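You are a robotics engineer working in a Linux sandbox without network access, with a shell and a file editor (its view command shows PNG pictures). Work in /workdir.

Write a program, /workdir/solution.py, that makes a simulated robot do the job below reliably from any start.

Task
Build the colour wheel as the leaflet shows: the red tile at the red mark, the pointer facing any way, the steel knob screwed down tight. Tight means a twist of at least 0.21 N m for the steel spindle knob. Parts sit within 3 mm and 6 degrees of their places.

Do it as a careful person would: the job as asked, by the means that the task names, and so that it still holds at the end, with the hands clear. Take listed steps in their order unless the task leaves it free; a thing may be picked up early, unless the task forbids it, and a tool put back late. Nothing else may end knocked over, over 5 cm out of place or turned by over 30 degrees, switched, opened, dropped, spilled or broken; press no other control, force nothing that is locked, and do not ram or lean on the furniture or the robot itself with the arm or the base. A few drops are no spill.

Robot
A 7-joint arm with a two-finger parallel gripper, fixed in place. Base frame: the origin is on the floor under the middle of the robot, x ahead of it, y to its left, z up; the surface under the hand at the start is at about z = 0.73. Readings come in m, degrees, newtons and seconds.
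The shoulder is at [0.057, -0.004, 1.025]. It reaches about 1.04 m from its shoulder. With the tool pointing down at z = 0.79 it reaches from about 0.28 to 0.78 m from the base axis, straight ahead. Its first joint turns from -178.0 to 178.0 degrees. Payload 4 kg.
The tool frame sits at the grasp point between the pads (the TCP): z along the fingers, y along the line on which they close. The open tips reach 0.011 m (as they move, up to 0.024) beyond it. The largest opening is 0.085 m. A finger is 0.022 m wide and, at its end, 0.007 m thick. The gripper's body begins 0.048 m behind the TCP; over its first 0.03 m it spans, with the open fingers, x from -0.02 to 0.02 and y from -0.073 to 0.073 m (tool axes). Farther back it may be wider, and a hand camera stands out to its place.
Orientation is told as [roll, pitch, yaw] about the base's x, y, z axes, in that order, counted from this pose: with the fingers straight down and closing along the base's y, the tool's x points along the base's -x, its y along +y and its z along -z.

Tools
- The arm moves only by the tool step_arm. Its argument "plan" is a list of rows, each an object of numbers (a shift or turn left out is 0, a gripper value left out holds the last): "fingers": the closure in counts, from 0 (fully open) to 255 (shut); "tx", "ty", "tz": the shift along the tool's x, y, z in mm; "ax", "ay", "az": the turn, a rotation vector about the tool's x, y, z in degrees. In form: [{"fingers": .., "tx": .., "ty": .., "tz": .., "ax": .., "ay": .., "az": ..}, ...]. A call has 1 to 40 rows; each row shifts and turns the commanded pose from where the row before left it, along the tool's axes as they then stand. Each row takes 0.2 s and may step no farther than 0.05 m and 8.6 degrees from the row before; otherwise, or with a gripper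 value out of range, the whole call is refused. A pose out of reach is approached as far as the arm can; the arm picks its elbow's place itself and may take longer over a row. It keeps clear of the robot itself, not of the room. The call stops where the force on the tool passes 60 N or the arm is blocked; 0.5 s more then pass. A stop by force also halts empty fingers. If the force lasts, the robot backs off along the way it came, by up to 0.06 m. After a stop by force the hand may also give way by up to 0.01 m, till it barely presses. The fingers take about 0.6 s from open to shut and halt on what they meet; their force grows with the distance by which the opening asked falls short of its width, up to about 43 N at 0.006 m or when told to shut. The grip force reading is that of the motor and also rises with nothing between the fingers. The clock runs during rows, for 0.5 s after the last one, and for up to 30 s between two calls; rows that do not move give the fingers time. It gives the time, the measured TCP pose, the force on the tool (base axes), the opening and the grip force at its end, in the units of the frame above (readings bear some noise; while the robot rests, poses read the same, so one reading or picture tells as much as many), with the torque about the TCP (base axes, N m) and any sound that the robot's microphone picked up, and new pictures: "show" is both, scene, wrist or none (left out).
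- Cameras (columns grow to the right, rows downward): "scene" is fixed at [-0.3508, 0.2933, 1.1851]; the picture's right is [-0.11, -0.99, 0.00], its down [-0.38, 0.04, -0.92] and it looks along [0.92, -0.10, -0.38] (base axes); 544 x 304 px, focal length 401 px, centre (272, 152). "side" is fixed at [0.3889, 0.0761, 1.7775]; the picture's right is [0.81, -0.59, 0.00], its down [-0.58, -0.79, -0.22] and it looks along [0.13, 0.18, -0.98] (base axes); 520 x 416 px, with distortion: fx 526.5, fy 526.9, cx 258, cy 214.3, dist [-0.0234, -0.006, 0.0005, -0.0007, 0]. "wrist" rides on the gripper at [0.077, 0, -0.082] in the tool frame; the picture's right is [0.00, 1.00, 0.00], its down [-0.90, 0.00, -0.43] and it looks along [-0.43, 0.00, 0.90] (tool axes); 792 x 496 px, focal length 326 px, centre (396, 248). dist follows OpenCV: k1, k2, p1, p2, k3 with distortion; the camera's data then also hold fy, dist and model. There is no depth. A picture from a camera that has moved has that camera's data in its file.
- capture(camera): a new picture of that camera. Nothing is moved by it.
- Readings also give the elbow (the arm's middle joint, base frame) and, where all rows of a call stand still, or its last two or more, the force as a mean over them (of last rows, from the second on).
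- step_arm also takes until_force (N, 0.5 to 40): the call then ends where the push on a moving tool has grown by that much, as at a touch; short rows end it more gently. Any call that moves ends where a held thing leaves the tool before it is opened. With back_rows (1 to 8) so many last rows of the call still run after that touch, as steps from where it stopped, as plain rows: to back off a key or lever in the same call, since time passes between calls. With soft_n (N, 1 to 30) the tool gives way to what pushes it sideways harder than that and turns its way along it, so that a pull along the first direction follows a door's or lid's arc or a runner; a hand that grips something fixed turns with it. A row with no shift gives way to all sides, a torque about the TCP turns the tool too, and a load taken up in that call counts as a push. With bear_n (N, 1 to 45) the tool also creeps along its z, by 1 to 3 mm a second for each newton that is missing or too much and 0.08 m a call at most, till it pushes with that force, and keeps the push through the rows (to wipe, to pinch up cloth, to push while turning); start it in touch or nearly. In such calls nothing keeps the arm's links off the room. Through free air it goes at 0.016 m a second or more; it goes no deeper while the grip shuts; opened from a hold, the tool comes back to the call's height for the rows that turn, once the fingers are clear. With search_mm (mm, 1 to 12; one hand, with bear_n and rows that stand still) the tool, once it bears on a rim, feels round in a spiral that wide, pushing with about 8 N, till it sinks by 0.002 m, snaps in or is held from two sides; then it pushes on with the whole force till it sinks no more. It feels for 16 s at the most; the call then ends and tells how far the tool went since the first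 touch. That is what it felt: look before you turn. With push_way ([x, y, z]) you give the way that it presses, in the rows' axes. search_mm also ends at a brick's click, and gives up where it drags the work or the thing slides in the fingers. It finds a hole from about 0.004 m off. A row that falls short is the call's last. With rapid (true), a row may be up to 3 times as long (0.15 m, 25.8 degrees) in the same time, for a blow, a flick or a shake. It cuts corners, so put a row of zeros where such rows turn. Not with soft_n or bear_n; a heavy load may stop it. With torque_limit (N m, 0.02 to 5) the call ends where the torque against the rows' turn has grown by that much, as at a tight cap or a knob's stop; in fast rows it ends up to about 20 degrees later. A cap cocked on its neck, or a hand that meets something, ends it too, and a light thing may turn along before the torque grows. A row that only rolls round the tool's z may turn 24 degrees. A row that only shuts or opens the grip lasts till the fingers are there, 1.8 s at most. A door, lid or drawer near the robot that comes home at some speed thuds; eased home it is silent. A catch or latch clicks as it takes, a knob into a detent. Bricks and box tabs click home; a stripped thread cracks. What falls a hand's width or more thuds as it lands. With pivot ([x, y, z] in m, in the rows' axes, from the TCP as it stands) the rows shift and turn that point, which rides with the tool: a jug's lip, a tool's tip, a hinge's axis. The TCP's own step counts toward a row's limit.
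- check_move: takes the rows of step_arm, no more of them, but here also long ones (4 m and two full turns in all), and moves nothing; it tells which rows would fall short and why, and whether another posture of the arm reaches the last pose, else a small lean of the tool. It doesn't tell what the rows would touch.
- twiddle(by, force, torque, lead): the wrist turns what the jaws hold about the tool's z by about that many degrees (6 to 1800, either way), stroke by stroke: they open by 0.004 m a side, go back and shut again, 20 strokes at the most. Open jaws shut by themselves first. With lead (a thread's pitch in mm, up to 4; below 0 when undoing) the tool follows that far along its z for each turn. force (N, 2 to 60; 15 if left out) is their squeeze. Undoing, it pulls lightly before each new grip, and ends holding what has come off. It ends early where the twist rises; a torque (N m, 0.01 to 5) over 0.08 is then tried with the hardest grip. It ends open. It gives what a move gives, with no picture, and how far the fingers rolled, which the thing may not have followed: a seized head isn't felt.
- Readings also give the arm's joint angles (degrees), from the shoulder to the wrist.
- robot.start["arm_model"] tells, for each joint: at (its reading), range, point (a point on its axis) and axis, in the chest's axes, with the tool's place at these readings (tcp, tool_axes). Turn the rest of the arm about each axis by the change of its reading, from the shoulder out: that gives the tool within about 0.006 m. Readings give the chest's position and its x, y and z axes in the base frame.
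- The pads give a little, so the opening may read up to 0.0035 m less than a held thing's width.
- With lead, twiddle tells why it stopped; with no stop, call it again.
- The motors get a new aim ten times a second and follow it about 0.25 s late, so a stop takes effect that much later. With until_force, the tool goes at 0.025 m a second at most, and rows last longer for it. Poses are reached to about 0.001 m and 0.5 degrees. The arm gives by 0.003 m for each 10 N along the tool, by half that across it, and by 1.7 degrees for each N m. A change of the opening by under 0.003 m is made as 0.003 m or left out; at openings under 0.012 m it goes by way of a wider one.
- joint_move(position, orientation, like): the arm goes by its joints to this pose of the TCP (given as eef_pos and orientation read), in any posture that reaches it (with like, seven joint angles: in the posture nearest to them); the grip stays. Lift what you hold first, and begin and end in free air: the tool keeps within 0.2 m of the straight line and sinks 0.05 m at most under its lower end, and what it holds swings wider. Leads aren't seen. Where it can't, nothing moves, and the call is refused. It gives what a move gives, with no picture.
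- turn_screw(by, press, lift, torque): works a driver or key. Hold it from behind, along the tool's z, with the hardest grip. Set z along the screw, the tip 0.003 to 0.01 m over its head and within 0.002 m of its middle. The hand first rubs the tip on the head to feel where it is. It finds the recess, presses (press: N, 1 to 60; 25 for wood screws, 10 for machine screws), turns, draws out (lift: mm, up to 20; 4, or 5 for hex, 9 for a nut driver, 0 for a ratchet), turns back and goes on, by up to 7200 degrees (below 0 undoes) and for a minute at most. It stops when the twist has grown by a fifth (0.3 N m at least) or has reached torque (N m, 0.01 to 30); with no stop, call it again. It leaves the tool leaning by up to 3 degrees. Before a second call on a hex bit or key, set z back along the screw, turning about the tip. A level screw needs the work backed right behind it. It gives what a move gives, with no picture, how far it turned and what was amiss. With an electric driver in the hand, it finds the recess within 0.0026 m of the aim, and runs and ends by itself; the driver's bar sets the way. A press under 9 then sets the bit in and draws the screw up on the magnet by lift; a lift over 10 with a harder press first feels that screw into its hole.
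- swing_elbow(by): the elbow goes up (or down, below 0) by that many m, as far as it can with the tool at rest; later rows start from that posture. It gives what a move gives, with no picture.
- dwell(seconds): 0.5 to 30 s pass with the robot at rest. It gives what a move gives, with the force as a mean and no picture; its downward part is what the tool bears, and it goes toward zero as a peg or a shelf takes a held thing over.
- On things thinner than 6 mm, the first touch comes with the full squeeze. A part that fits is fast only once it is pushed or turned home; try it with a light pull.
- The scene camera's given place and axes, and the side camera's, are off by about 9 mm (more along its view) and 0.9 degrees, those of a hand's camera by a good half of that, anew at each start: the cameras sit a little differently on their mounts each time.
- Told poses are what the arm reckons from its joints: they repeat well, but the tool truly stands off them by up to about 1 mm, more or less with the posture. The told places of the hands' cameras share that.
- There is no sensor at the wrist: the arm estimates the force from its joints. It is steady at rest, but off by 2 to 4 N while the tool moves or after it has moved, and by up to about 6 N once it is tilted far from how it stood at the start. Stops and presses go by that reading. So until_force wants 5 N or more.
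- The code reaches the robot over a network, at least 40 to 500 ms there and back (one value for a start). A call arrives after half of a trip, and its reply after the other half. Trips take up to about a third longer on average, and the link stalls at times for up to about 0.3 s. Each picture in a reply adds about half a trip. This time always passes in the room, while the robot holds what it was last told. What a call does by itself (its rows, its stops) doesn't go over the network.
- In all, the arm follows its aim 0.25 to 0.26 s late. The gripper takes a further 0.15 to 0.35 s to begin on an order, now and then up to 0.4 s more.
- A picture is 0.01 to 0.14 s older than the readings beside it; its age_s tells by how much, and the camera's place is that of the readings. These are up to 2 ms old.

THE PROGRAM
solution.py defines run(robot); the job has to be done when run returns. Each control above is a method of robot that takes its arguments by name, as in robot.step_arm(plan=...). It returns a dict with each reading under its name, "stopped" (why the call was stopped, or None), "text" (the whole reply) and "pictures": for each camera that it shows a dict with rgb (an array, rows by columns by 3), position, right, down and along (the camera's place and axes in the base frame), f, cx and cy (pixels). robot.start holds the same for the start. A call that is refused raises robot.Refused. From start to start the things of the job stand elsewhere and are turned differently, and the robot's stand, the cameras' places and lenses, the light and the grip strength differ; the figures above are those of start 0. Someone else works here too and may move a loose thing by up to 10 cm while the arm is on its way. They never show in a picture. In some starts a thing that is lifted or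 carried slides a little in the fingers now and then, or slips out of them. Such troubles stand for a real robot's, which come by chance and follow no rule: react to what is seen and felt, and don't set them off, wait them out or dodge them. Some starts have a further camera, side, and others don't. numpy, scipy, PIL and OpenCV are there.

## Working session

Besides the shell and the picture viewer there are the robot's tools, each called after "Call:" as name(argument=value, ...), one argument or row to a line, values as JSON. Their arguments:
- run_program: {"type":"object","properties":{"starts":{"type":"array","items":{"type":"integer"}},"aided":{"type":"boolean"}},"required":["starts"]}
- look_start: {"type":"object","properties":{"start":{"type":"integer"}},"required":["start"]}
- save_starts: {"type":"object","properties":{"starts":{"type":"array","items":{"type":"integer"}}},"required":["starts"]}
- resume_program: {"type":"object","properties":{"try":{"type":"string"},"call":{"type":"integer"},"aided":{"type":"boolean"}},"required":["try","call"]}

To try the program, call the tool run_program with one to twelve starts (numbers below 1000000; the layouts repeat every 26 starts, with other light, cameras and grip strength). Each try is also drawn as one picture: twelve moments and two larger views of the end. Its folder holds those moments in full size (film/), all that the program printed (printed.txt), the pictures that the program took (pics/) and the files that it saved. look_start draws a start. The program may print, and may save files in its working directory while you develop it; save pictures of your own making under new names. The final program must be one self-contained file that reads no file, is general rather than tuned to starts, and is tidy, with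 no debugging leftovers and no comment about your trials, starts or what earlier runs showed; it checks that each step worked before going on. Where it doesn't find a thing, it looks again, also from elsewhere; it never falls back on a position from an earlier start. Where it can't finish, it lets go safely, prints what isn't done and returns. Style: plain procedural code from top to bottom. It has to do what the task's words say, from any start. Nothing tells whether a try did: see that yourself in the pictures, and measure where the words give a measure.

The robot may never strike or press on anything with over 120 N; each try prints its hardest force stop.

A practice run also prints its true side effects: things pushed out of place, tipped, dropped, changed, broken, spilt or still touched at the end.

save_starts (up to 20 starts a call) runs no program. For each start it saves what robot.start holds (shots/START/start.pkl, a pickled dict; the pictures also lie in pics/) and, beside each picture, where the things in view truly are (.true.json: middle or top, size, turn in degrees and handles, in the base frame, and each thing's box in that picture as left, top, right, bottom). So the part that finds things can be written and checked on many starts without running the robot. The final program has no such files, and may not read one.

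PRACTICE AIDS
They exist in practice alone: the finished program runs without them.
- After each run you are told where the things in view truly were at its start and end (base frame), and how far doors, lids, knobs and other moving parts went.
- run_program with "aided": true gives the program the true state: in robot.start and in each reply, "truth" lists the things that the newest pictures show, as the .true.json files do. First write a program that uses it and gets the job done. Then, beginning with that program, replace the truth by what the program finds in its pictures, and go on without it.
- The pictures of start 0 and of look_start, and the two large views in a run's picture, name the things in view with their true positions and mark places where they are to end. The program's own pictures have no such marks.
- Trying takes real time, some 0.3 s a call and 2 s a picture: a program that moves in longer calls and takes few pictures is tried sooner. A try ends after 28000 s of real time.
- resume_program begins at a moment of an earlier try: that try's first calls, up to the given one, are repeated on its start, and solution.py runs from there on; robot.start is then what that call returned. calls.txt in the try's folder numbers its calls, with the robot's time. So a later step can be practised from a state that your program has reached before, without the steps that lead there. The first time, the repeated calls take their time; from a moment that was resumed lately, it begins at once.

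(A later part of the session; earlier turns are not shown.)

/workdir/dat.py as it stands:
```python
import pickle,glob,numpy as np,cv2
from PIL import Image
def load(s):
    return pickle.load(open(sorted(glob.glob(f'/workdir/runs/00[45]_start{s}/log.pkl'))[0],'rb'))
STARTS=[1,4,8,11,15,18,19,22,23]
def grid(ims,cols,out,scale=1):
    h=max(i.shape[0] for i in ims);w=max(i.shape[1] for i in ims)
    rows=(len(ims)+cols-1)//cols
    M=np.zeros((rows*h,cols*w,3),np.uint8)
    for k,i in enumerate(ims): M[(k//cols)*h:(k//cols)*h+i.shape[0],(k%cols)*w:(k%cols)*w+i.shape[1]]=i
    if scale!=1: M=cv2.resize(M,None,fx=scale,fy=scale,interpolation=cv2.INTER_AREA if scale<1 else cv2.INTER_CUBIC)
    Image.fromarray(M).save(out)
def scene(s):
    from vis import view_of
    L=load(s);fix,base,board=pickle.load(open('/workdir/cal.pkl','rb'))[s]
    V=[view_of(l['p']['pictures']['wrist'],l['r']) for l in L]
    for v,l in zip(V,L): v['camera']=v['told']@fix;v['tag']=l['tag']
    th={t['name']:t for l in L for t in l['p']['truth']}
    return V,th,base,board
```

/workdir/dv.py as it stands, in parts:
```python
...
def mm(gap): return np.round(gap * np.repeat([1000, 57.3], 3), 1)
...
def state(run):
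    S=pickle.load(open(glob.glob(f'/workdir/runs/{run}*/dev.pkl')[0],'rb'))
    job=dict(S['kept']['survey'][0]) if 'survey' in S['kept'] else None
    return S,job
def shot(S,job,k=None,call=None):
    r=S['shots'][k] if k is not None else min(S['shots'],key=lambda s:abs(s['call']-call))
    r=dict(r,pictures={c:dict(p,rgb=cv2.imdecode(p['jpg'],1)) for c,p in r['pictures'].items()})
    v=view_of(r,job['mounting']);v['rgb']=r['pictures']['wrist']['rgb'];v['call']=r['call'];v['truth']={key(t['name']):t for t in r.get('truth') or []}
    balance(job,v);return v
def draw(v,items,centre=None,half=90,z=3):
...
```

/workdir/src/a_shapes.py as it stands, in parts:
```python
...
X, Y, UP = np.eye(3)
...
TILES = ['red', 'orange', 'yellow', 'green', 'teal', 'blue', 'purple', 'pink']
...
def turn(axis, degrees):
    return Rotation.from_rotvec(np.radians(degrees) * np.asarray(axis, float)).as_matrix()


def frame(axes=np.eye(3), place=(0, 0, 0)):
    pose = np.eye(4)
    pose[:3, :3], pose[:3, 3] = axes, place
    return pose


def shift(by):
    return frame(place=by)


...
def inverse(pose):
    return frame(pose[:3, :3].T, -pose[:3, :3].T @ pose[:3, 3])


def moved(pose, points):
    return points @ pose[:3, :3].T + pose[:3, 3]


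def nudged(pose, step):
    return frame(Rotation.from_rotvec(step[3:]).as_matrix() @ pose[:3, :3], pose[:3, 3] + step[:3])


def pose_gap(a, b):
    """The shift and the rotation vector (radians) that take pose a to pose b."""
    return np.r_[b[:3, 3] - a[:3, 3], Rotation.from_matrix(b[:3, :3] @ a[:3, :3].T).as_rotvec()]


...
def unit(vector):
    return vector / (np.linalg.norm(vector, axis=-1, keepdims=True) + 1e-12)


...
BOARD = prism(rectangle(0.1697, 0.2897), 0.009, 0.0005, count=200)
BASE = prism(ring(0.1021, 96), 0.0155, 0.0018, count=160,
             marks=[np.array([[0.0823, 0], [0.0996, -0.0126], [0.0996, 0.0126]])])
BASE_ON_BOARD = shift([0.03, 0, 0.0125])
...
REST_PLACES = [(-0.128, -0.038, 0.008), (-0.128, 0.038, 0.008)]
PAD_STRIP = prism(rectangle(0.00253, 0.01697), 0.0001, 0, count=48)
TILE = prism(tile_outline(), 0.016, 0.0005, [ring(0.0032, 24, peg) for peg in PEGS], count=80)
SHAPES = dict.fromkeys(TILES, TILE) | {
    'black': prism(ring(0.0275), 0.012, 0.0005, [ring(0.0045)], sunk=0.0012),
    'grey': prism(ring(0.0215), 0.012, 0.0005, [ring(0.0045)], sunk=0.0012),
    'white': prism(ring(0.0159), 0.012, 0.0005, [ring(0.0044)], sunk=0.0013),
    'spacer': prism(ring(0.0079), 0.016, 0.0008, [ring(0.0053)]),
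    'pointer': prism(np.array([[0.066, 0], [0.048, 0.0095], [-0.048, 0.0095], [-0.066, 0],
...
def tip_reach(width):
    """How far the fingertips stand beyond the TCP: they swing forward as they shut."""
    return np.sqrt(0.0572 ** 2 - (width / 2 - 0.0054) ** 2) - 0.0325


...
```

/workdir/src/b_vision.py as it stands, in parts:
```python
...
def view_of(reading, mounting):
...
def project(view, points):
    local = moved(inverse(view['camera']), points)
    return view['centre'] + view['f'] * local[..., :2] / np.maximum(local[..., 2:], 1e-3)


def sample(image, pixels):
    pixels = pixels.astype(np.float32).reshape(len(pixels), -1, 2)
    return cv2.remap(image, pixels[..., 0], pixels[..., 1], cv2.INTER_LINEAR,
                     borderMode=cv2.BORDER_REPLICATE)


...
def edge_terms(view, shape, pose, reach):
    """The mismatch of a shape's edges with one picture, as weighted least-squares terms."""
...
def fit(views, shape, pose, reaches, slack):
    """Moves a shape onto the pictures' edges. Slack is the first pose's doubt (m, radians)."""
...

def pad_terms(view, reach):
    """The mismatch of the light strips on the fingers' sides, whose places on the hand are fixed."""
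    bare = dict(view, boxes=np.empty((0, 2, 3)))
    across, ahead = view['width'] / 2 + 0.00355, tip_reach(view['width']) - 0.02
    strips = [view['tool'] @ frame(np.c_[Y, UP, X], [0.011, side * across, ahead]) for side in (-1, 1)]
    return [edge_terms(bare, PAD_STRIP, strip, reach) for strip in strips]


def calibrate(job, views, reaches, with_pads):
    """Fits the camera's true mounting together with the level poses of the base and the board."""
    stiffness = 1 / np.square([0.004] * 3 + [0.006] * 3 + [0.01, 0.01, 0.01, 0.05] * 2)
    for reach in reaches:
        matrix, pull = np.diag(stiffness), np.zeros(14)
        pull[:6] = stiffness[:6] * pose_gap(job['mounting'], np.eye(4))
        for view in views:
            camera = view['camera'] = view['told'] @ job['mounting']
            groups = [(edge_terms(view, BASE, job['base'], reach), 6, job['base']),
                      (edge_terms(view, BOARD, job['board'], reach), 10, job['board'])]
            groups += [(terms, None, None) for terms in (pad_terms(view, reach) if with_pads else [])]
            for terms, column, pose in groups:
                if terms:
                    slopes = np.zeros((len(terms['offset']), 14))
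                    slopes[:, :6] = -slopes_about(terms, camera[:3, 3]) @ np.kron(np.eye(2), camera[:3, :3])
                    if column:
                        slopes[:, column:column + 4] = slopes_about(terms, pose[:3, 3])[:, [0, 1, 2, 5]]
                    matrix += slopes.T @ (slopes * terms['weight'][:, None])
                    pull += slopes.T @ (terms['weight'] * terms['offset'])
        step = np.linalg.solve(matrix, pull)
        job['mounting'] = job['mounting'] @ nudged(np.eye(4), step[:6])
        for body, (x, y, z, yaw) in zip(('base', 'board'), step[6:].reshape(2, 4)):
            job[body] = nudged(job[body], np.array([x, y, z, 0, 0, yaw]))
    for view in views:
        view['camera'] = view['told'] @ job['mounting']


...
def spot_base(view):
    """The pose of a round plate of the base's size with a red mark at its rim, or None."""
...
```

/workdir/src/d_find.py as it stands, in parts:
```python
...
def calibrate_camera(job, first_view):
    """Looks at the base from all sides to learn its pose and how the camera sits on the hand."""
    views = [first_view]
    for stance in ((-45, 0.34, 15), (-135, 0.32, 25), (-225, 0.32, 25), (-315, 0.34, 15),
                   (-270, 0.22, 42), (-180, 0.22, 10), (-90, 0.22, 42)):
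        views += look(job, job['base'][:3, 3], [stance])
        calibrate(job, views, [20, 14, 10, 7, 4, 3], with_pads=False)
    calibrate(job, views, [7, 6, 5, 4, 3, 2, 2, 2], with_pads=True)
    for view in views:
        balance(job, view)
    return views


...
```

View /workdir/v/a.png

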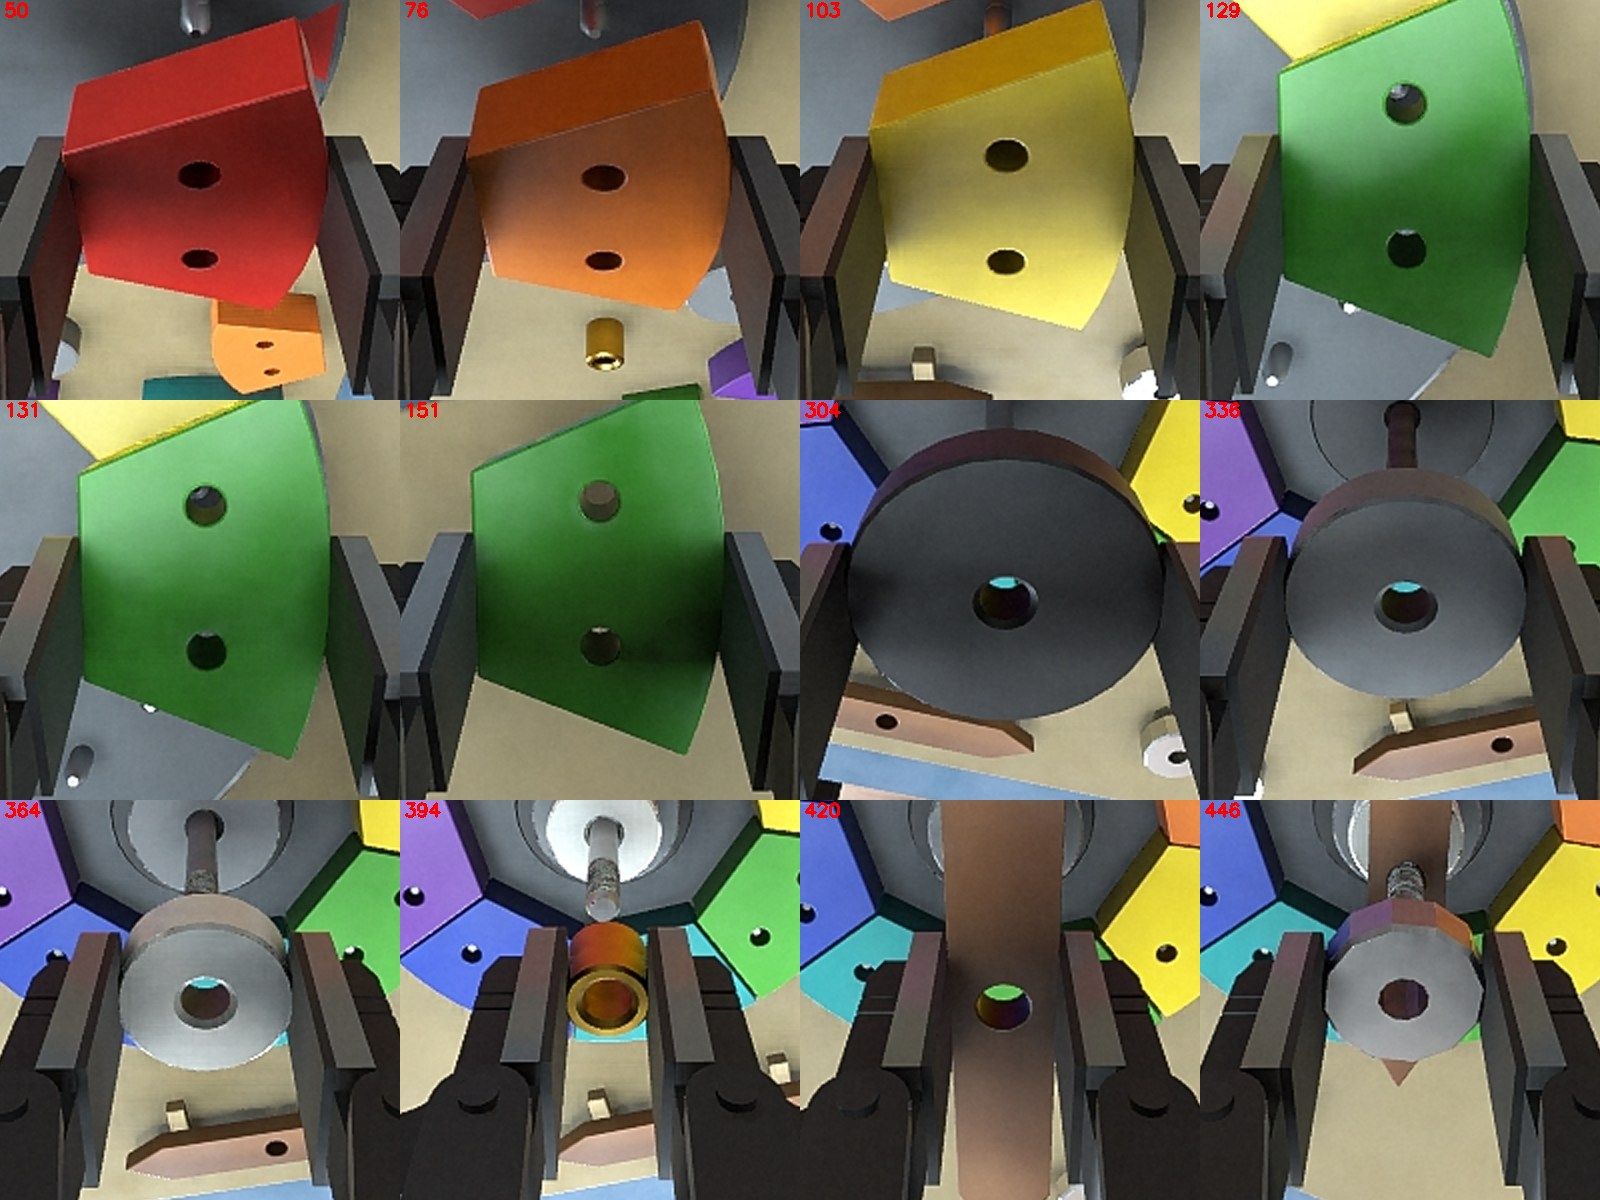

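```bash
cd /workdir; grep -n 'green' runs/007_start7/dev.log | cut -c1-150 | grep -v insert; cat > t17.py <<'E'
from dv import *
S,job=state('007')
ims=[]
def edges(v,n,P):
    t=edge_terms(v,SHAPES[n],P,2);return t['support'].mean() if t else 0
for c,n,z in ((76,'orange',.0217),(129,'green',.0217),(304,'black',.0183),(336,'grey',.0204),(364,'white',.0217),(394,'spacer',.0241),(420,'pointer',.0196),(446,'knob',.0235)):
    v=shot(S,job,call=c);own=dict(v,camera=inverse(v['tool'])@v['camera'],tool=np.eye(4))
    C=[fit([own],SHAPES[n],frame(turn(Y,l)@turn(UP,y),[0,0,z]),[9,7,5,4,3,2,2,2,2],[.004,.001,.004,.01,.1,.01]) for l in (range(-36,37,9) if n in TILES else [0]) for y in (0,180)]
    P=max(C,key=lambda P:edges(own,n,P))
    print(n,round(edges(own,n,P),2),(P[:3,3]-[0,0,z])*1000,Rotation.from_matrix(P[:3,:3]).as_euler('xyz',degrees=True),v['width'])
    ims.append(draw(own,[(n,P)],None,100 if n in TILES+['black'] else 50,2 if n in TILES+['black'] else 4))
grid(ims,4,'v/a.png')
E
python t17.py
```

```text
17:2 [35] survey green 0.9 err [ 0.3 -0.9  0.1] tilt 0/0
78:2 [120]  locate green 0.85 err [-0.  -0.7  0.1] tilt 0/0
79:2 [120]  grasp green cost 2.1+0.6 lean 18 w 44 hold [ 0.   0.  21.7]
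81:2 [123]  pre green 0.75 [-0.1 -0.2 -0.   0.   0.   0. ]
82:2 [126]  grip green 0.044 [0.6, 0.2, 1.1]
84:1 [129]  hold green 0.21 [ 0.1  0.1 -0.1  0.  -0.  -0. ] 0.54 [-0.7  0.1  5.1  0.  -3.3 -0.1]
86:1 [131]  hold green 0.54 [-0.2 -0.  -0.3  0.  -0.1 -0.1] 0.62 [ 0.1  0.1 -0.9  0.   0.5 -0.1]
87:2 [131]  base green [-0.2  0.3  0.1] drop 0
92:2 [136]  hold green 0.62 [ 0.3  0.1  0.1  0.   0.1 -0.1] 0.63 [ 0.3  0.1  0.   0.   0.2 -0.1]
93:2 [136]  base green [0.1 0.2 0. ] drop 0
98:2 [141]  hold green 0.61 [ 0.2  0.1 -0.   0.   0.1 -0. ] 0.62 [ 0.3  0.1 -0.2  0.   0.1 -0. ]
99:2 [141]  base green [0.2 0.1 0. ] drop 0
104:2 [146]  hold green 0.62 [-0.1  0.1 -0.   0.  -0.1 -0.1] 0.66 [ 2.   0.2 -2.5 -0.   4.1  0. ]
105:2 [146]  base green [0.  0.2 0. ] drop 0
109:1 [149]  park green [0.521 0.057 0.747] 0
111:1 [151]  hold green 0.5 [ 0.  -0.1 -0.2 -0.   0.1  0. ] 0.67 [ 1.5 -0.1 -1.7  0.   0.5 -0. ]
116:2 [161]  locate green 0.88 err [ 0.1 -0.8  0.1] tilt 0/0
117:2 [161]  grasp green cost 2.1+0.6 lean 18 w 44 hold [ 0.  -0.  21.7]
119:2 [164]  pre green 0.82 [ 0.2 -0.1 -0.  -0.  -0.   0.1]
120:2 [167]  grip green 0.044 [0.8, 0.7, 1.5]
122:2 [170]  hold green 0.5 [-0.4  0.1 -0.1 -0.  -0.3  0. ] 0.51 [-0.7  0.1  0.2  0.  -0.7  0. ]
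123:2 [170]  base green [0.1 0.1 0.1] drop 0
128:2 [181]  locate green 0.82 err [ 0.1 -0.9 -0.1] tilt 0/0
129:1 [181] DONE green 2 [-0.3 -0.8 -0. ]
orange 0.84 [-1.93   0.698  0.054] [ 0.202 18.065 -0.145] 0.044
green 0.72 [0.531 1.081 2.745] [ -0.073 -20.006  -0.143] 0.044
black 0.49 [ 1.525  0.087 -1.031] [ 0.095 -1.67  -0.003] 0.056
grey 0.72 [-0.092  0.842 -0.936] [0.011 0.067 0.013] 0.044
white 0.76 [-0.559  0.535 -0.696] [ 0.044 -1.979 -0.015] 0.032
spacer 0.54 [-1.098 -0.149  0.923] [ -0.024  -0.836 179.999] 0.0156
pointer 0.87 [-1.414  0.538 -0.435] [  0.028  -0.011 179.663] 0.0188
knob 0.65 [-0.535  0.613 -0.168] [   0.       1.467 -179.996] 0.0296
```

View /workdir/v/a.png

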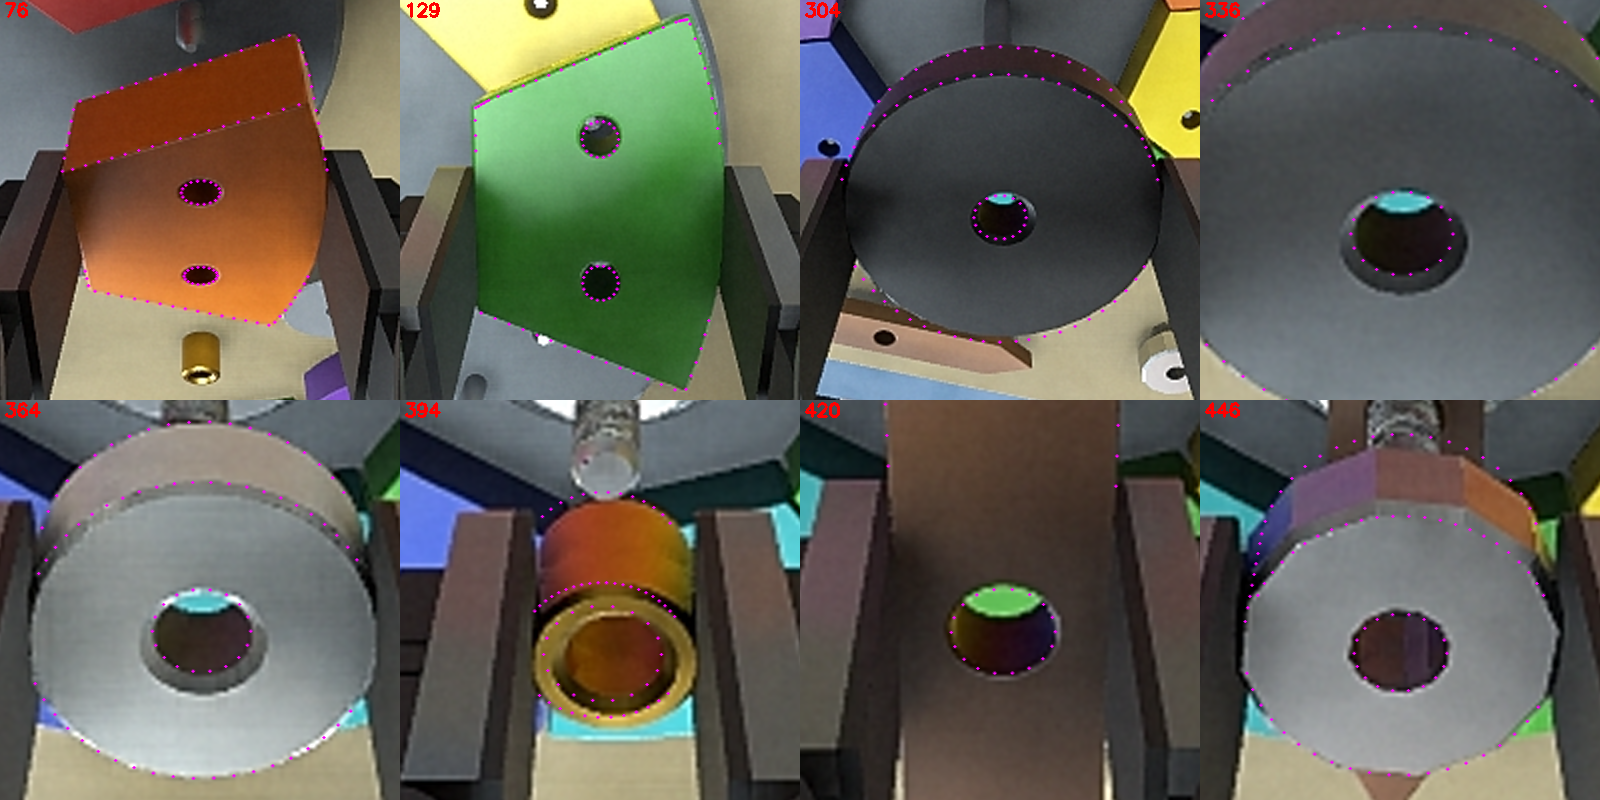

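```bash
cd /workdir; cat > t18.py <<'E'
from dv import *
S,job=state('007')
ims=[]
for c in (20,123,126+3,394,446,388):
    v=shot(S,job,call=c)
    T=pad_terms(v,3)
    across, ahead = v['width'] / 2 + 0.00355, tip_reach(v['width']) - 0.02
    strips = [v['tool'] @ frame(np.c_[Y, UP, X], [0.011, side * across, ahead]) for side in (-1, 1)]
    b=dict(v,boxes=np.empty((0,2,3)))
    F=[fit([b],PAD_STRIP,s,[4,3,2,2],[.002]*2+[1e-5]*4) for s in strips]
    print(c,v['width'],[(v['tool'][:3,:3].T@(f-s)[:3,3]*1000).round(2) for f,s in zip(F,strips)])
    if c in (20,129,394): 
        for s in strips: ims.append(draw(b,[(PAD_STRIP,s)],None,50,4))
grid(ims,3,'v/a.png')
ims=[]
for c,half,z in ((129,90,4),(304,90,4),(364,45,8),(446,45,8),(394,30,12),(50,90,4)):
    v=shot(S,job,call=c);ims.append(draw(v,[],moved(v['tool'],np.array([0,0,.019])),half,z))
grid(ims,3,'v/b.png',.75)
E
python t18.py
```

```text
20 0.0852 [array([-0.55, -0.28, -0.06]), array([-0.14,  0.26, -0.02])]
123 0.056 [array([-0.88, -0.77, -0.29]), array([-0.61,  1.06, -0.2 ])]
129 0.044 [array([0.07, 0.45, 0.02]), array([ 0.31, -0.39,  0.1 ])]
394 0.0156 [array([-0.18,  0.75,  0.  ]), array([-0.08, -0.47,  0.  ])]
446 0.0296 [array([-0.71,  0.03,  0.  ]), array([-0.53,  0.85,  0.  ])]
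388 0.0276 [array([ 0.34,  0.41, -0.  ]), array([ 0.54,  0.54, -0.  ])]
```

View /workdir/v/a.png

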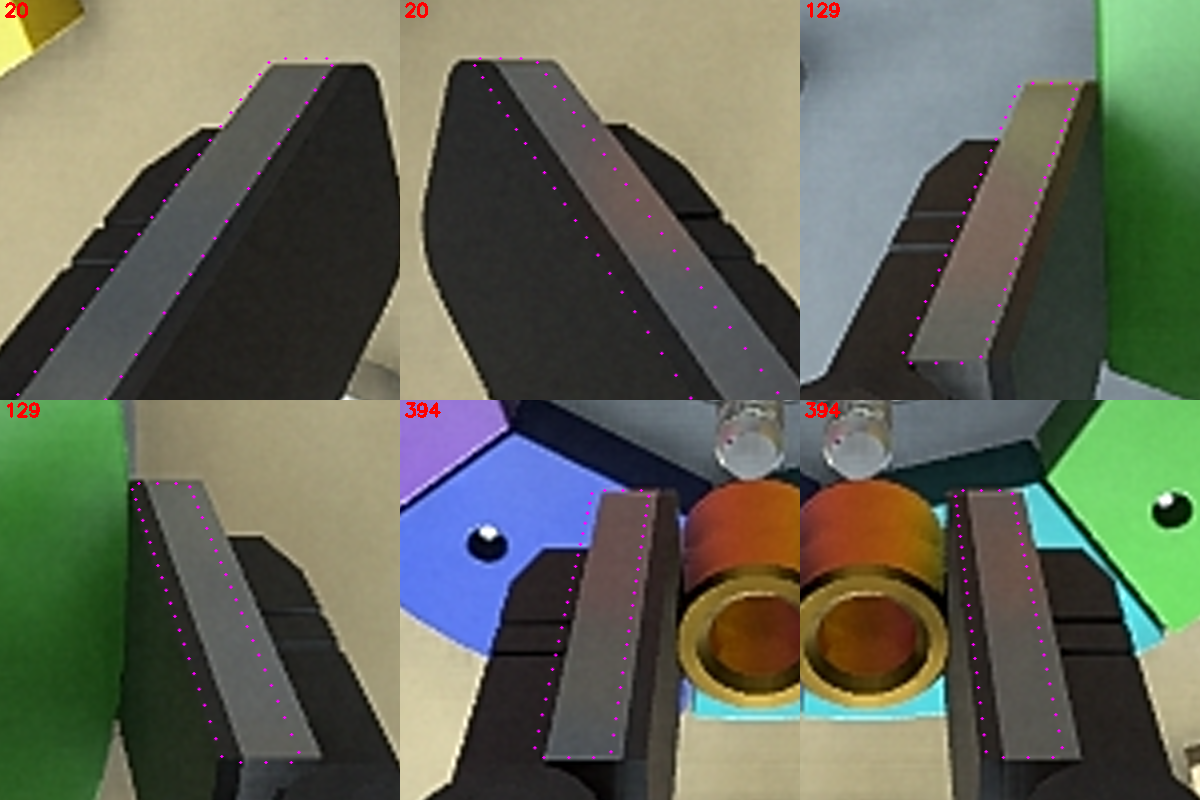

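View /workdir/v/b.png

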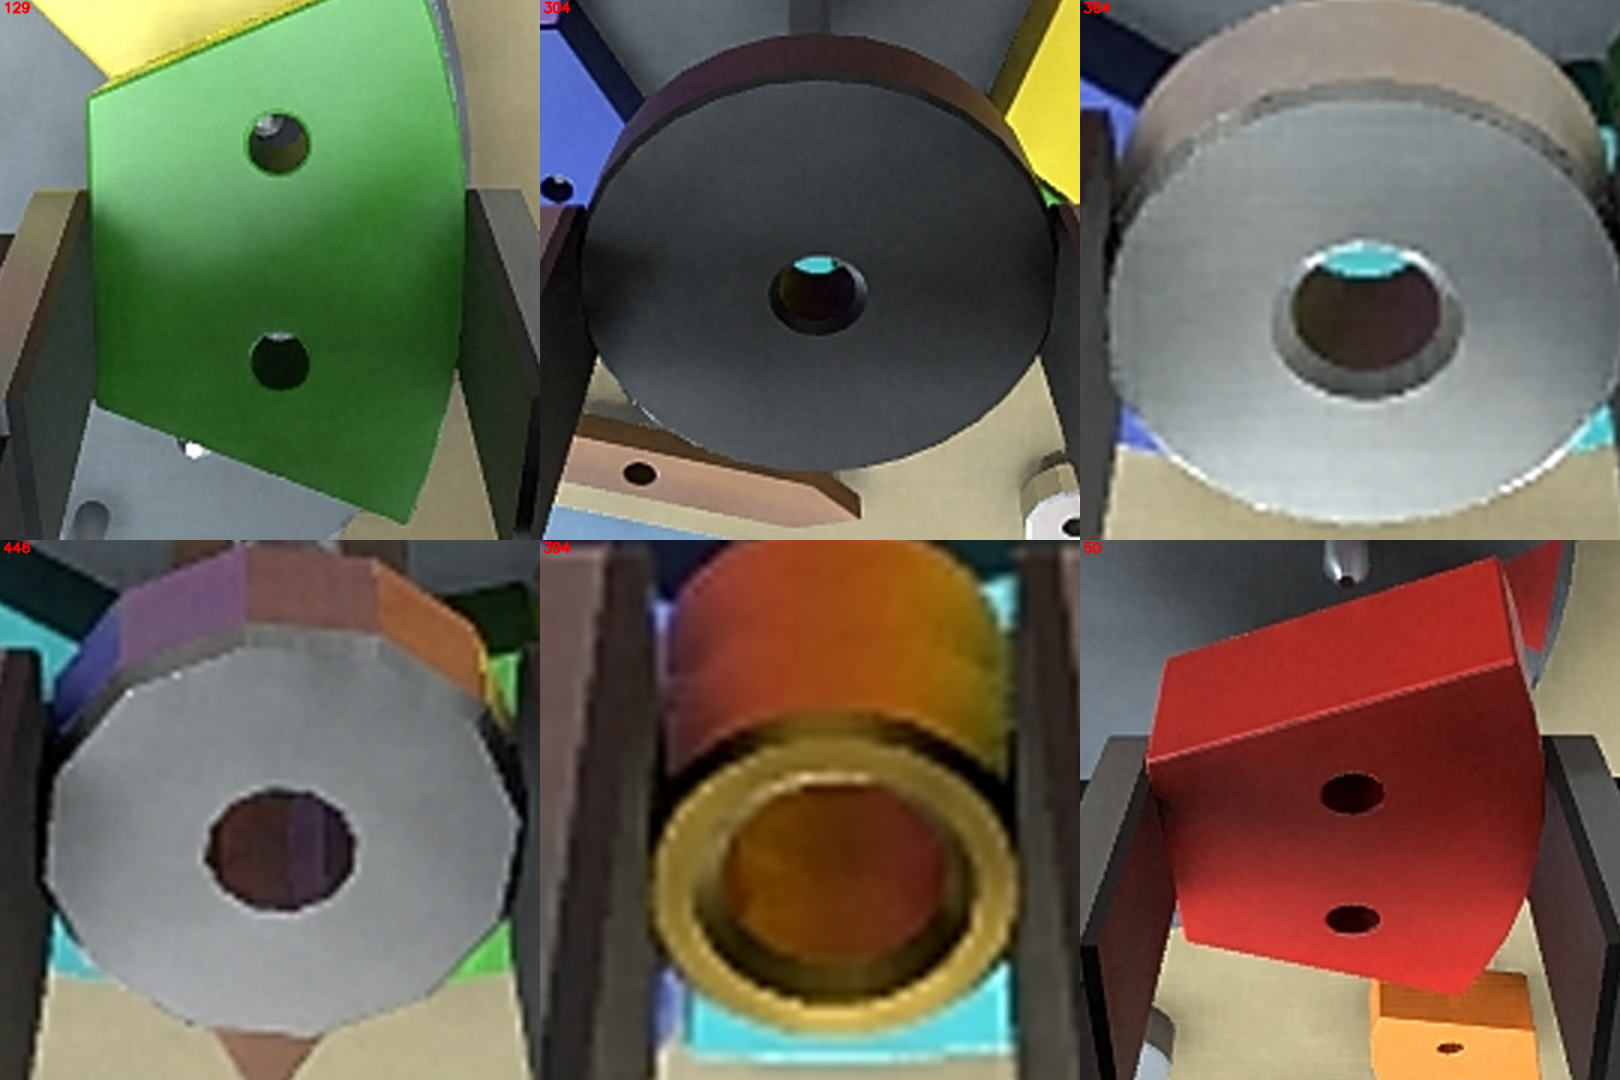

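```bash
cd /workdir; python - <<'E'
s=open('/workdir/src/b_vision.py').read()
a=s.index('def pad_terms');b=s.index('def calibrate')
s=s[:a]+'''def pad_terms(view, mounting, reach):
    """The mismatch of the light strips on the fingers' sides, whose places on the hand are fixed."""
    bare = dict(view, camera=view['told'] @ mounting, boxes=np.empty((0, 2, 3)))
    across, ahead = view['width'] / 2 + PAD_PLACE[1], tip_reach(view['width']) + PAD_PLACE[2]
    strips = [view['tool'] @ frame(np.c_[Y, UP, X], [PAD_PLACE[0], side * across, ahead]) for side in (-1, 1)]
    return [terms for terms in (edge_terms(bare, PAD_STRIP, strip, reach) for strip in strips) if terms]


def seat_on_pads(job, views):
    """Shifts the camera's mounting till the fingers, which every view shows alike, match best."""
    blend = dict(views[0], image=np.mean([view['image'] for view in views], 0))
    shifts = np.arange(-0.003, 0.0031, 0.0005)
    mountings = [job['mounting'] @ shift([x, y, z]) for x in shifts for y in shifts for z in shifts[::2]]
    job['mounting'] = max(mountings, key=lambda mounting: sum(
        terms['support'].sum() for terms in pad_terms(blend, mounting, 2)))


'''+s[b:]
s=s.replace('''            groups = [(edge_terms(view, BASE, job['base'], reach), 6, job['base']),
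                      (edge_terms(view, BOARD, job['board'], reach), 10, job['board'])]
            groups += [(terms, None, None) for terms in (pad_terms(view, reach) if with_pads else [])]
''','''            groups = [(edge_terms(view, BASE, job['base'], reach), 6, job['base']),
                      (edge_terms(view, BOARD, job['board'], reach), 10, job['board'])]
            if with_pads:
                groups += [(dict(terms, weight=20 * terms['weight']), None, None)
                           for terms in pad_terms(view, job['mounting'], 2)]
''')
open('/workdir/src/b_vision.py','w').write(s)
s=open('/workdir/src/a_shapes.py').read()
s=s.replace("PAD_STRIP =","PAD_PLACE = (0.011, 0.00355, -0.02)\nPAD_STRIP =")
open('/workdir/src/a_shapes.py','w').write(s)
s=open('/workdir/src/d_find.py').read()
s=s.replace("    calibrate(job, views, [7, 6, 5, 4, 3, 2, 2, 2], with_pads=True)\n","    seat_on_pads(job, views)\n    calibrate(job, views, [7, 6, 5, 4, 3, 2, 2, 2], with_pads=True)\n")
open('/workdir/src/d_find.py','w').write(s)
E
cat > t19.py <<'E'
from dv import *
import dat
def sets():
    S,job=state('007')
    yield 7,[shot(S,job,k=k) for k in S['kept']['survey'][1][:8]]
    for s in dat.STARTS:
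        L=dat.load(s);V=[view_of(dict(l['r'],pictures=l['p']['pictures']),np.eye(4))|dict(rgb=l['p']['pictures']['wrist']['rgb'],call=s) for l in L[:9]]
        yield s,V[3:9]+V[1:3]
ims=[];out={}
for s,V in sets():
    for v in V: v['camera']=v['told']
    b=spot_base(V[0]);job=dict(mounting=np.eye(4),base=b,board=b@inverse(BASE_ON_BOARD))
    for k in range(2,len(V)+1): calibrate(job,V[:k],[20,14,10,7,4,3],False)
    m0=job['mounting'];z0=job['base'][2,3];t=time.time()
    seat_on_pads(job,V);m1=job['mounting'];t=time.time()-t
    calibrate(job,V,[7,6,5,4,3,2,2,2],True)
    blend = dict(V[0], image=np.mean([view['image'] for view in V], 0))
    res=[np.linalg.norm(mm(pose_gap(job['base'],fit([v],BASE,job['base'],[3,2,2],[.003,.003,1e-5,1e-5,1e-5,1e-5])))[:2]) for v in V]
    print(s,round(V[0]['f']),mm(pose_gap(np.eye(4),job['mounting'])),mm(pose_gap(m0,m1))[:3],mm(pose_gap(m0,job['mounting'])),[round(t['support'].mean(),2) for t in pad_terms(blend,job['mounting'],2)],round(z0,4),round(job['base'][2,3],4),np.round(res,1),round(t,1))
    v=dict(blend,rgb=blend['image'].astype(np.uint8),boxes=np.empty((0,2,3)))
    across, ahead = v['width'] / 2 + PAD_PLACE[1], tip_reach(v['width']) +PAD_PLACE[2]
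    if len(ims)<8: ims+=[draw(v,[(PAD_STRIP,v['tool'] @ frame(np.c_[Y, UP, X], [0.011, side * across, ahead]))],None,66,3) for side in (-1, 1)]
    out[s]=job
pickle.dump(out,open('cal2.pkl','wb'))
grid(ims,4,'v/a.png')
E
python t19.py
```

```text
7 326 [0.5 4.3 5.6 0.5 0.2 0.1] [ 0.5 -0.5  3. ] [ 0.9 -0.3  2.2  0.  -0.2  0.2] [np.float64(0.23), np.float64(0.91)] 0.7474 0.7464 [0.3 0.3 0.1 0.1 0.1 0.4 0.3 0.5] 0.8
1 326 [ -1.4  -0.5 -11.9  -0.5  -0.1   0.7] [ 0.5 -0.5  1. ] [ 0.6 -0.7  0.6 -0.1 -0.1 -0. ] [np.float64(0.71), np.float64(0.86)] 0.7468 0.7464 [0.1 0.2 0.1 0.1 0.3 0.2 0.4 0.1] 0.8
4 326 [-1.3 -3.1 -5.4  0.1 -0.1  0.3] [ 0.  -0.5  2. ] [ 0.  -0.5  1.7  0.   0.  -0. ] [np.float64(0.9), np.float64(0.84)] 0.7477 0.7463 [0.4 0.2 0.3 0.3 0.4 0.1 0.7 0.3] 0.9
8 326 [ 3.3  0.2 -5.1  0.4  0.3  0.1] [ 1.5 -0.   1. ] [ 2.   0.3  1.1  0.1 -0.2  0.1] [np.float64(0.94), np.float64(0.61)] 0.7465 0.7461 [0.5 0.8 0.7 0.5 0.1 0.7 0.4 0.6] 0.8
11 326 [ 1.9  2.  -1.1  0.6 -0.1 -0.3] [1. 2. 2.] [ 1.3  2.8  1.9  0.5 -0.2 -0. ] [np.float64(0.81), np.float64(0.92)] 0.7457 0.7454 [0.4 0.1 0.1 0.5 0.3 0.5 0.1 0.1] 0.8
15 326 [ 2.9  1.3 -4.4  0.5 -0.2 -0.4] [0.5 1.5 1. ] [ 0.6  1.8  0.9  0.3 -0.1  0. ] [np.float64(0.93), np.float64(0.91)] 0.7456 0.7459 [0.5 0.4 0.1 0.1 0.3 0.1 0.4 0.4] 0.8
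18 326 [ 1.1 -2.5  2.5  0.4 -0.5  0.6] [1.5 0.5 2. ] [ 1.6  1.   2.   0.3 -0.2 -0.1] [np.float64(0.74), np.float64(0.71)] 0.7481 0.7465 [0.4 0.4 0.4 0.6 0.4 0.7 0.7 0.2] 0.8
19 326 [ 7.6 -0.4 -7.5  0.1  0.2 -0.4] [2. 1. 1.] [ 2.2  1.5  1.   0.3 -0.3 -0.2] [np.float64(0.93), np.float64(0.94)] 0.7465 0.746 [0.5 0.6 0.5 0.7 0.4 0.7 0.1 0.2] 0.8
22 326 [ 4.9 -0.6  6.7  0.   0.1 -0.1] [-2. -1. -3.] [-2.3 -1.3 -2.8 -0.3  0.2  0.1] [np.float64(0.41), np.float64(0.72)] 0.7471 0.7477 [0.6 0.5 0.4 0.9 0.6 0.4 1.  0.8] 0.8
23 326 [ 0.  -1.8 -2.8 -0.3 -0.2 -0.3] [ 1.  -0.5  0. ] [ 1.1 -0.6  0.6 -0.  -0.2  0. ] [np.float64(0.91), np.float64(0.74)] 0.7469 0.7463 [0.3 0.2 0.2 0.1 0.2 0.5 0.4 0.1] 0.8
```

View /workdir/v/a.png

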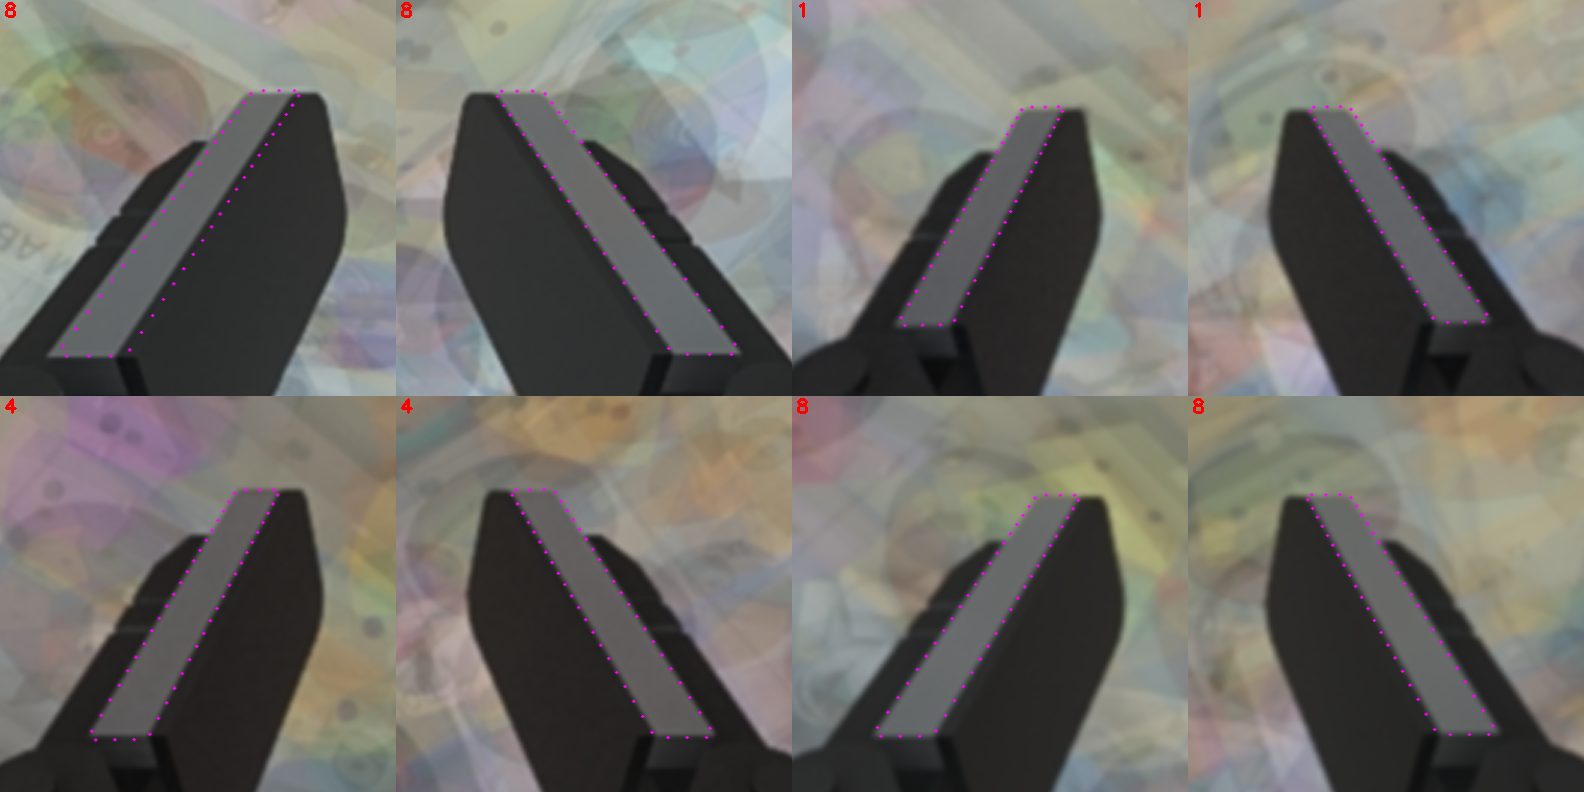

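```bash
cd /workdir; cat > t20.py <<'E'
from dv import *
import dat
from scipy.optimize import least_squares
def sets():
    S,job=state('007')
    yield 7,[shot(S,job,k=k) for k in S['kept']['survey'][1][:8]]
    for s in dat.STARTS:
        L=dat.load(s);V=[view_of(dict(l['r'],pictures=l['p']['pictures']),np.eye(4))|dict(rgb=l['p']['pictures']['wrist']['rgb'],call=s) for l in L[:9]]
        yield s,V[3:9]+V[1:3]
cal=pickle.load(open('cal2.pkl','rb'))
D={}
def corners(v,side,g):
    x,yi,yo,zt,zh=g;h=v['width']/2;t=tip_reach(v['width'])
    return np.array([[x,side*(h+yi),t+zt],[x,side*(h+yo),t+zt],[x,side*(h+yo),t+zh],[x,side*(h+yi),t+zh]])
g0=np.array([.011,.00355-.00253,.00355+.00253,-.02+.01697,-.02-.01697])
for s,V in sets():
    for v in V: v['camera']=v['told']
    b=spot_base(V[0]);job=dict(mounting=np.eye(4),base=b,board=b@inverse(BASE_ON_BOARD))
    for k in range(2,len(V)+1): calibrate(job,V[:k],[20,14,10,7,4,3],False)
    calibrate(job,V,[2,2,2],False)
    v=dict(V[0],image=np.mean([view['image'] for view in V], 0),camera=V[0]['told']@cal[s]['mounting'])
    obs=[]
    for side in (-1,1):
        c=project(v,moved(v['tool'],corners(v,side,g0)))
        for e in range(4):
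            a,b=c[e],c[(e+1)%4];lo,hi=((.25,.75),(.45,.9),(.25,.75),(.1,.9))[e]
            p=a+np.linspace(lo,hi,9)[:,None]*(b-a);n=unit(c.mean(0)-p.mean(0));d=unit(b-a);n=unit(n-d*(n@d))
            st=np.arange(-6,6.01,.25);pr=sample(v['image'],p[:,None]+st[:,None]*n).mean(2);gr=(pr[:,2:]-pr[:,:-2])*(-1 if e==0 else 1)
            k=gr[:,1:-1].argmax(1)+1;i=np.arange(9);f=.125*(gr[i,k+1]-gr[i,k-1])/(2*gr[i,k]-gr[i,k-1]-gr[i,k+1]+1e-9)
            obs.append((side,e,p+(st[1:-1][k]+np.clip(f,-.2,.2))[:,None]*n))
    D[s]=(v,job['mounting'],obs,[np.round(w['width'],4) for w in V])
def res(s,m,g,dw=0):
    v,m0,obs,_=D[s];v=dict(v,camera=v['told']@m0@nudged(np.eye(4),m),width=v['width']);o=[]
    for side,e,p in obs:
        c=project(v,moved(v['tool'],corners(v,side,g)));a,b=c[e],c[(e+1)%4];d=unit(b-a);o.append((p-a)@np.array([d[1],-d[0]]))
    return np.concatenate(o)
K=list(D)
def allres(x):
    g=g0+x[:5]*1e-3;o=[]
    for i,s in enumerate(K):
        m=x[5+6*i:11+6*i]*1e-3;o+=[res(s,m,g),m*1e3*[.3,.3,.3,.15,.15,.15]]
    return np.concatenate(o)
r=least_squares(allres,np.zeros(5+6*len(K)),loss='soft_l1',f_scale=.3)
g=g0+r.x[:5]*1e-3;print(g0*1e3,g*1e3)
for i,s in enumerate(K):
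    m=r.x[5+6*i:11+6*i]*1e-3;print(s,D[s][3][:2],mm(m),np.median(res(s,m,g).reshape(8,9),1).round(1))
E
python t20.py
```

```text
[ 11.     1.02   6.08  -3.03 -36.97] [ 14.667  -1.084   3.798  -8.488 -40.591]
7 [np.float64(0.0852), np.float64(0.0852)] [ 1.2 -0.3  0.8  0.3 -0.1  0.1] [ 0.1  0.2  0.1  0.3 -0.2 -0.1 -0.  -0.3]
1 [np.float64(0.0853), np.float64(0.0853)] [-0.2 -0.7  0.3 -0.   0.3 -0.2] [-0.3 -0.  -0.3 -0.1 -0.2  0.2 -0.2  0.1]
4 [np.float64(0.0852), np.float64(0.0852)] [-0.4 -0.1  0.1  0.2  0.1 -0.2] [-0.1  0.1 -0.1  0.1 -0.2  0.1 -0.1 -0.1]
8 [np.float64(0.0852), np.float64(0.0852)] [ 1.  -0.6  0.  -0.3  0.   0. ] [-0.  -0.  -0.4 -0.1  0.1  0.1  0.3  0.1]
11 [np.float64(0.0852), np.float64(0.0852)] [ 0.5  2.1  0.3  0.3  0.1 -0.1] [-0.1 -0.   0.   0.  -0.1  0.1 -0.1 -0. ]
15 [np.float64(0.0852), np.float64(0.0852)] [ 0.5  1.  -0.4  0.1 -0.3  0.1] [ 0.2 -0.1  0.2  0.   0.2  0.1  0.1  0.2]
18 [np.float64(0.0852), np.float64(0.0852)] [ 0.6  0.5  0.3 -0.1  0.2 -0.2] [-0.1  0.1 -0.1  0.  -0.1 -0.  -0.1 -0. ]
19 [np.float64(0.0852), np.float64(0.0852)] [ 1.2  0.8  0.1 -0.1 -0.  -0.2] [ 0.1  0.1 -0.   0.2  0.  -0.   0.  -0.1]
22 [np.float64(0.0853), np.float64(0.0853)] [ 0.5 -1.6 -3.4 -0.4 -1.4  0.1] [ 0.3 -0.1  1.1 -3.3  0.3  0.2  0.2  0.9]
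23 [np.float64(0.0852), np.float64(0.0852)] [ 0.8 -0.4 -0.4 -0.1 -0.  -0.1] [-0.  -0.1  0.  -0.1  0.1  0.1  0.1  0.1]
```

```bash
cd /workdir; cat >> t20.py <<'E'
K=[s for s in D if s!=22]
for X0 in (9,11,13,15):
    def allres(x):
        g=g0+np.r_[X0-11,x[1:5]]*1e-3;o=[]
        for i,s in enumerate(K):
            m=x[5+6*i:11+6*i]*1e-3;o+=[res(s,m,g),m*1e3*[.3,.3,.3,.15,.15,.15]]
        return np.concatenate(o)
    r=least_squares(allres,np.zeros(5+6*len(K)),loss='soft_l1',f_scale=.3)
    g=g0+np.r_[X0-11,r.x[1:5]]*1e-3;print(g*1e3,r.cost)
    if X0==11:
      for i,s in enumerate(K):
        m=r.x[5+6*i:11+6*i]*1e-3;print(s,mm(pose_gap(np.eye(4),D[s][1])),mm(m),np.median(res(s,m,g).reshape(8,9),1).round(1))
E
python t20.py | tail -13
```

```text
[  9.      2.62    7.929  -0.791 -35.713] 20.7189205508859
[ 11.      1.341   6.5    -3.503 -37.437] 20.652930498604757
7 [-0.5  4.9  3.9  0.5  0.4 -0. ] [ 1.1 -0.1  1.2  0.2 -0.1  0.1] [ 0.1  0.2  0.1  0.3 -0.2 -0.1 -0.  -0.3]
1 [ -1.9   0.2 -12.4  -0.4  -0.    0.7] [-0.4 -0.7 -0.2 -0.   0.3 -0.2] [-0.3 -0.  -0.3 -0.1 -0.2  0.2 -0.2  0.1]
4 [-1.1 -2.5 -6.6  0.1 -0.1  0.3] [-0.5 -0.3 -0.1  0.1  0.1 -0.2] [-0.1  0.1 -0.1  0.1 -0.2  0.1 -0.1 -0.1]
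8 [ 1.5  0.3 -5.6  0.3  0.5  0. ] [ 1.1 -0.7 -0.1 -0.4  0.   0. ] [-0.1 -0.  -0.4 -0.1  0.1  0.2  0.3  0.1]
11 [ 1.  -0.3 -2.4  0.2  0.1 -0.3] [ 0.6  2.   0.4  0.2  0.1 -0.1] [-0.1 -0.  -0.   0.  -0.1  0.1 -0.1  0. ]
15 [ 2.8 -0.  -4.9  0.3 -0.2 -0.4] [ 0.7  1.  -0.5  0.  -0.3  0.1] [ 0.2 -0.1  0.2 -0.   0.3  0.1  0.1  0.2]
18 [-0.4 -3.4  0.8  0.2 -0.3  0.6] [ 0.5  0.2  0.5 -0.1  0.2 -0.2] [-0.1  0.  -0.1  0.  -0.1  0.  -0.   0. ]
19 [ 5.6 -1.7 -8.4 -0.1  0.4 -0.3] [ 1.5  0.6 -0.2 -0.1 -0.  -0.2] [ 0.   0.1 -0.   0.2  0.  -0.   0.  -0.1]
23 [-1.  -1.3 -3.4 -0.2 -0.  -0.3] [ 0.7 -0.5 -0.4 -0.1 -0.  -0.1] [-0.1 -0.1 -0.  -0.1  0.1  0.1  0.1  0.2]
[ 13.      0.062   5.071  -6.208 -39.155] 20.601455937909208
[ 15.     -1.216   3.643  -8.901 -40.861] 20.56637618344015
```

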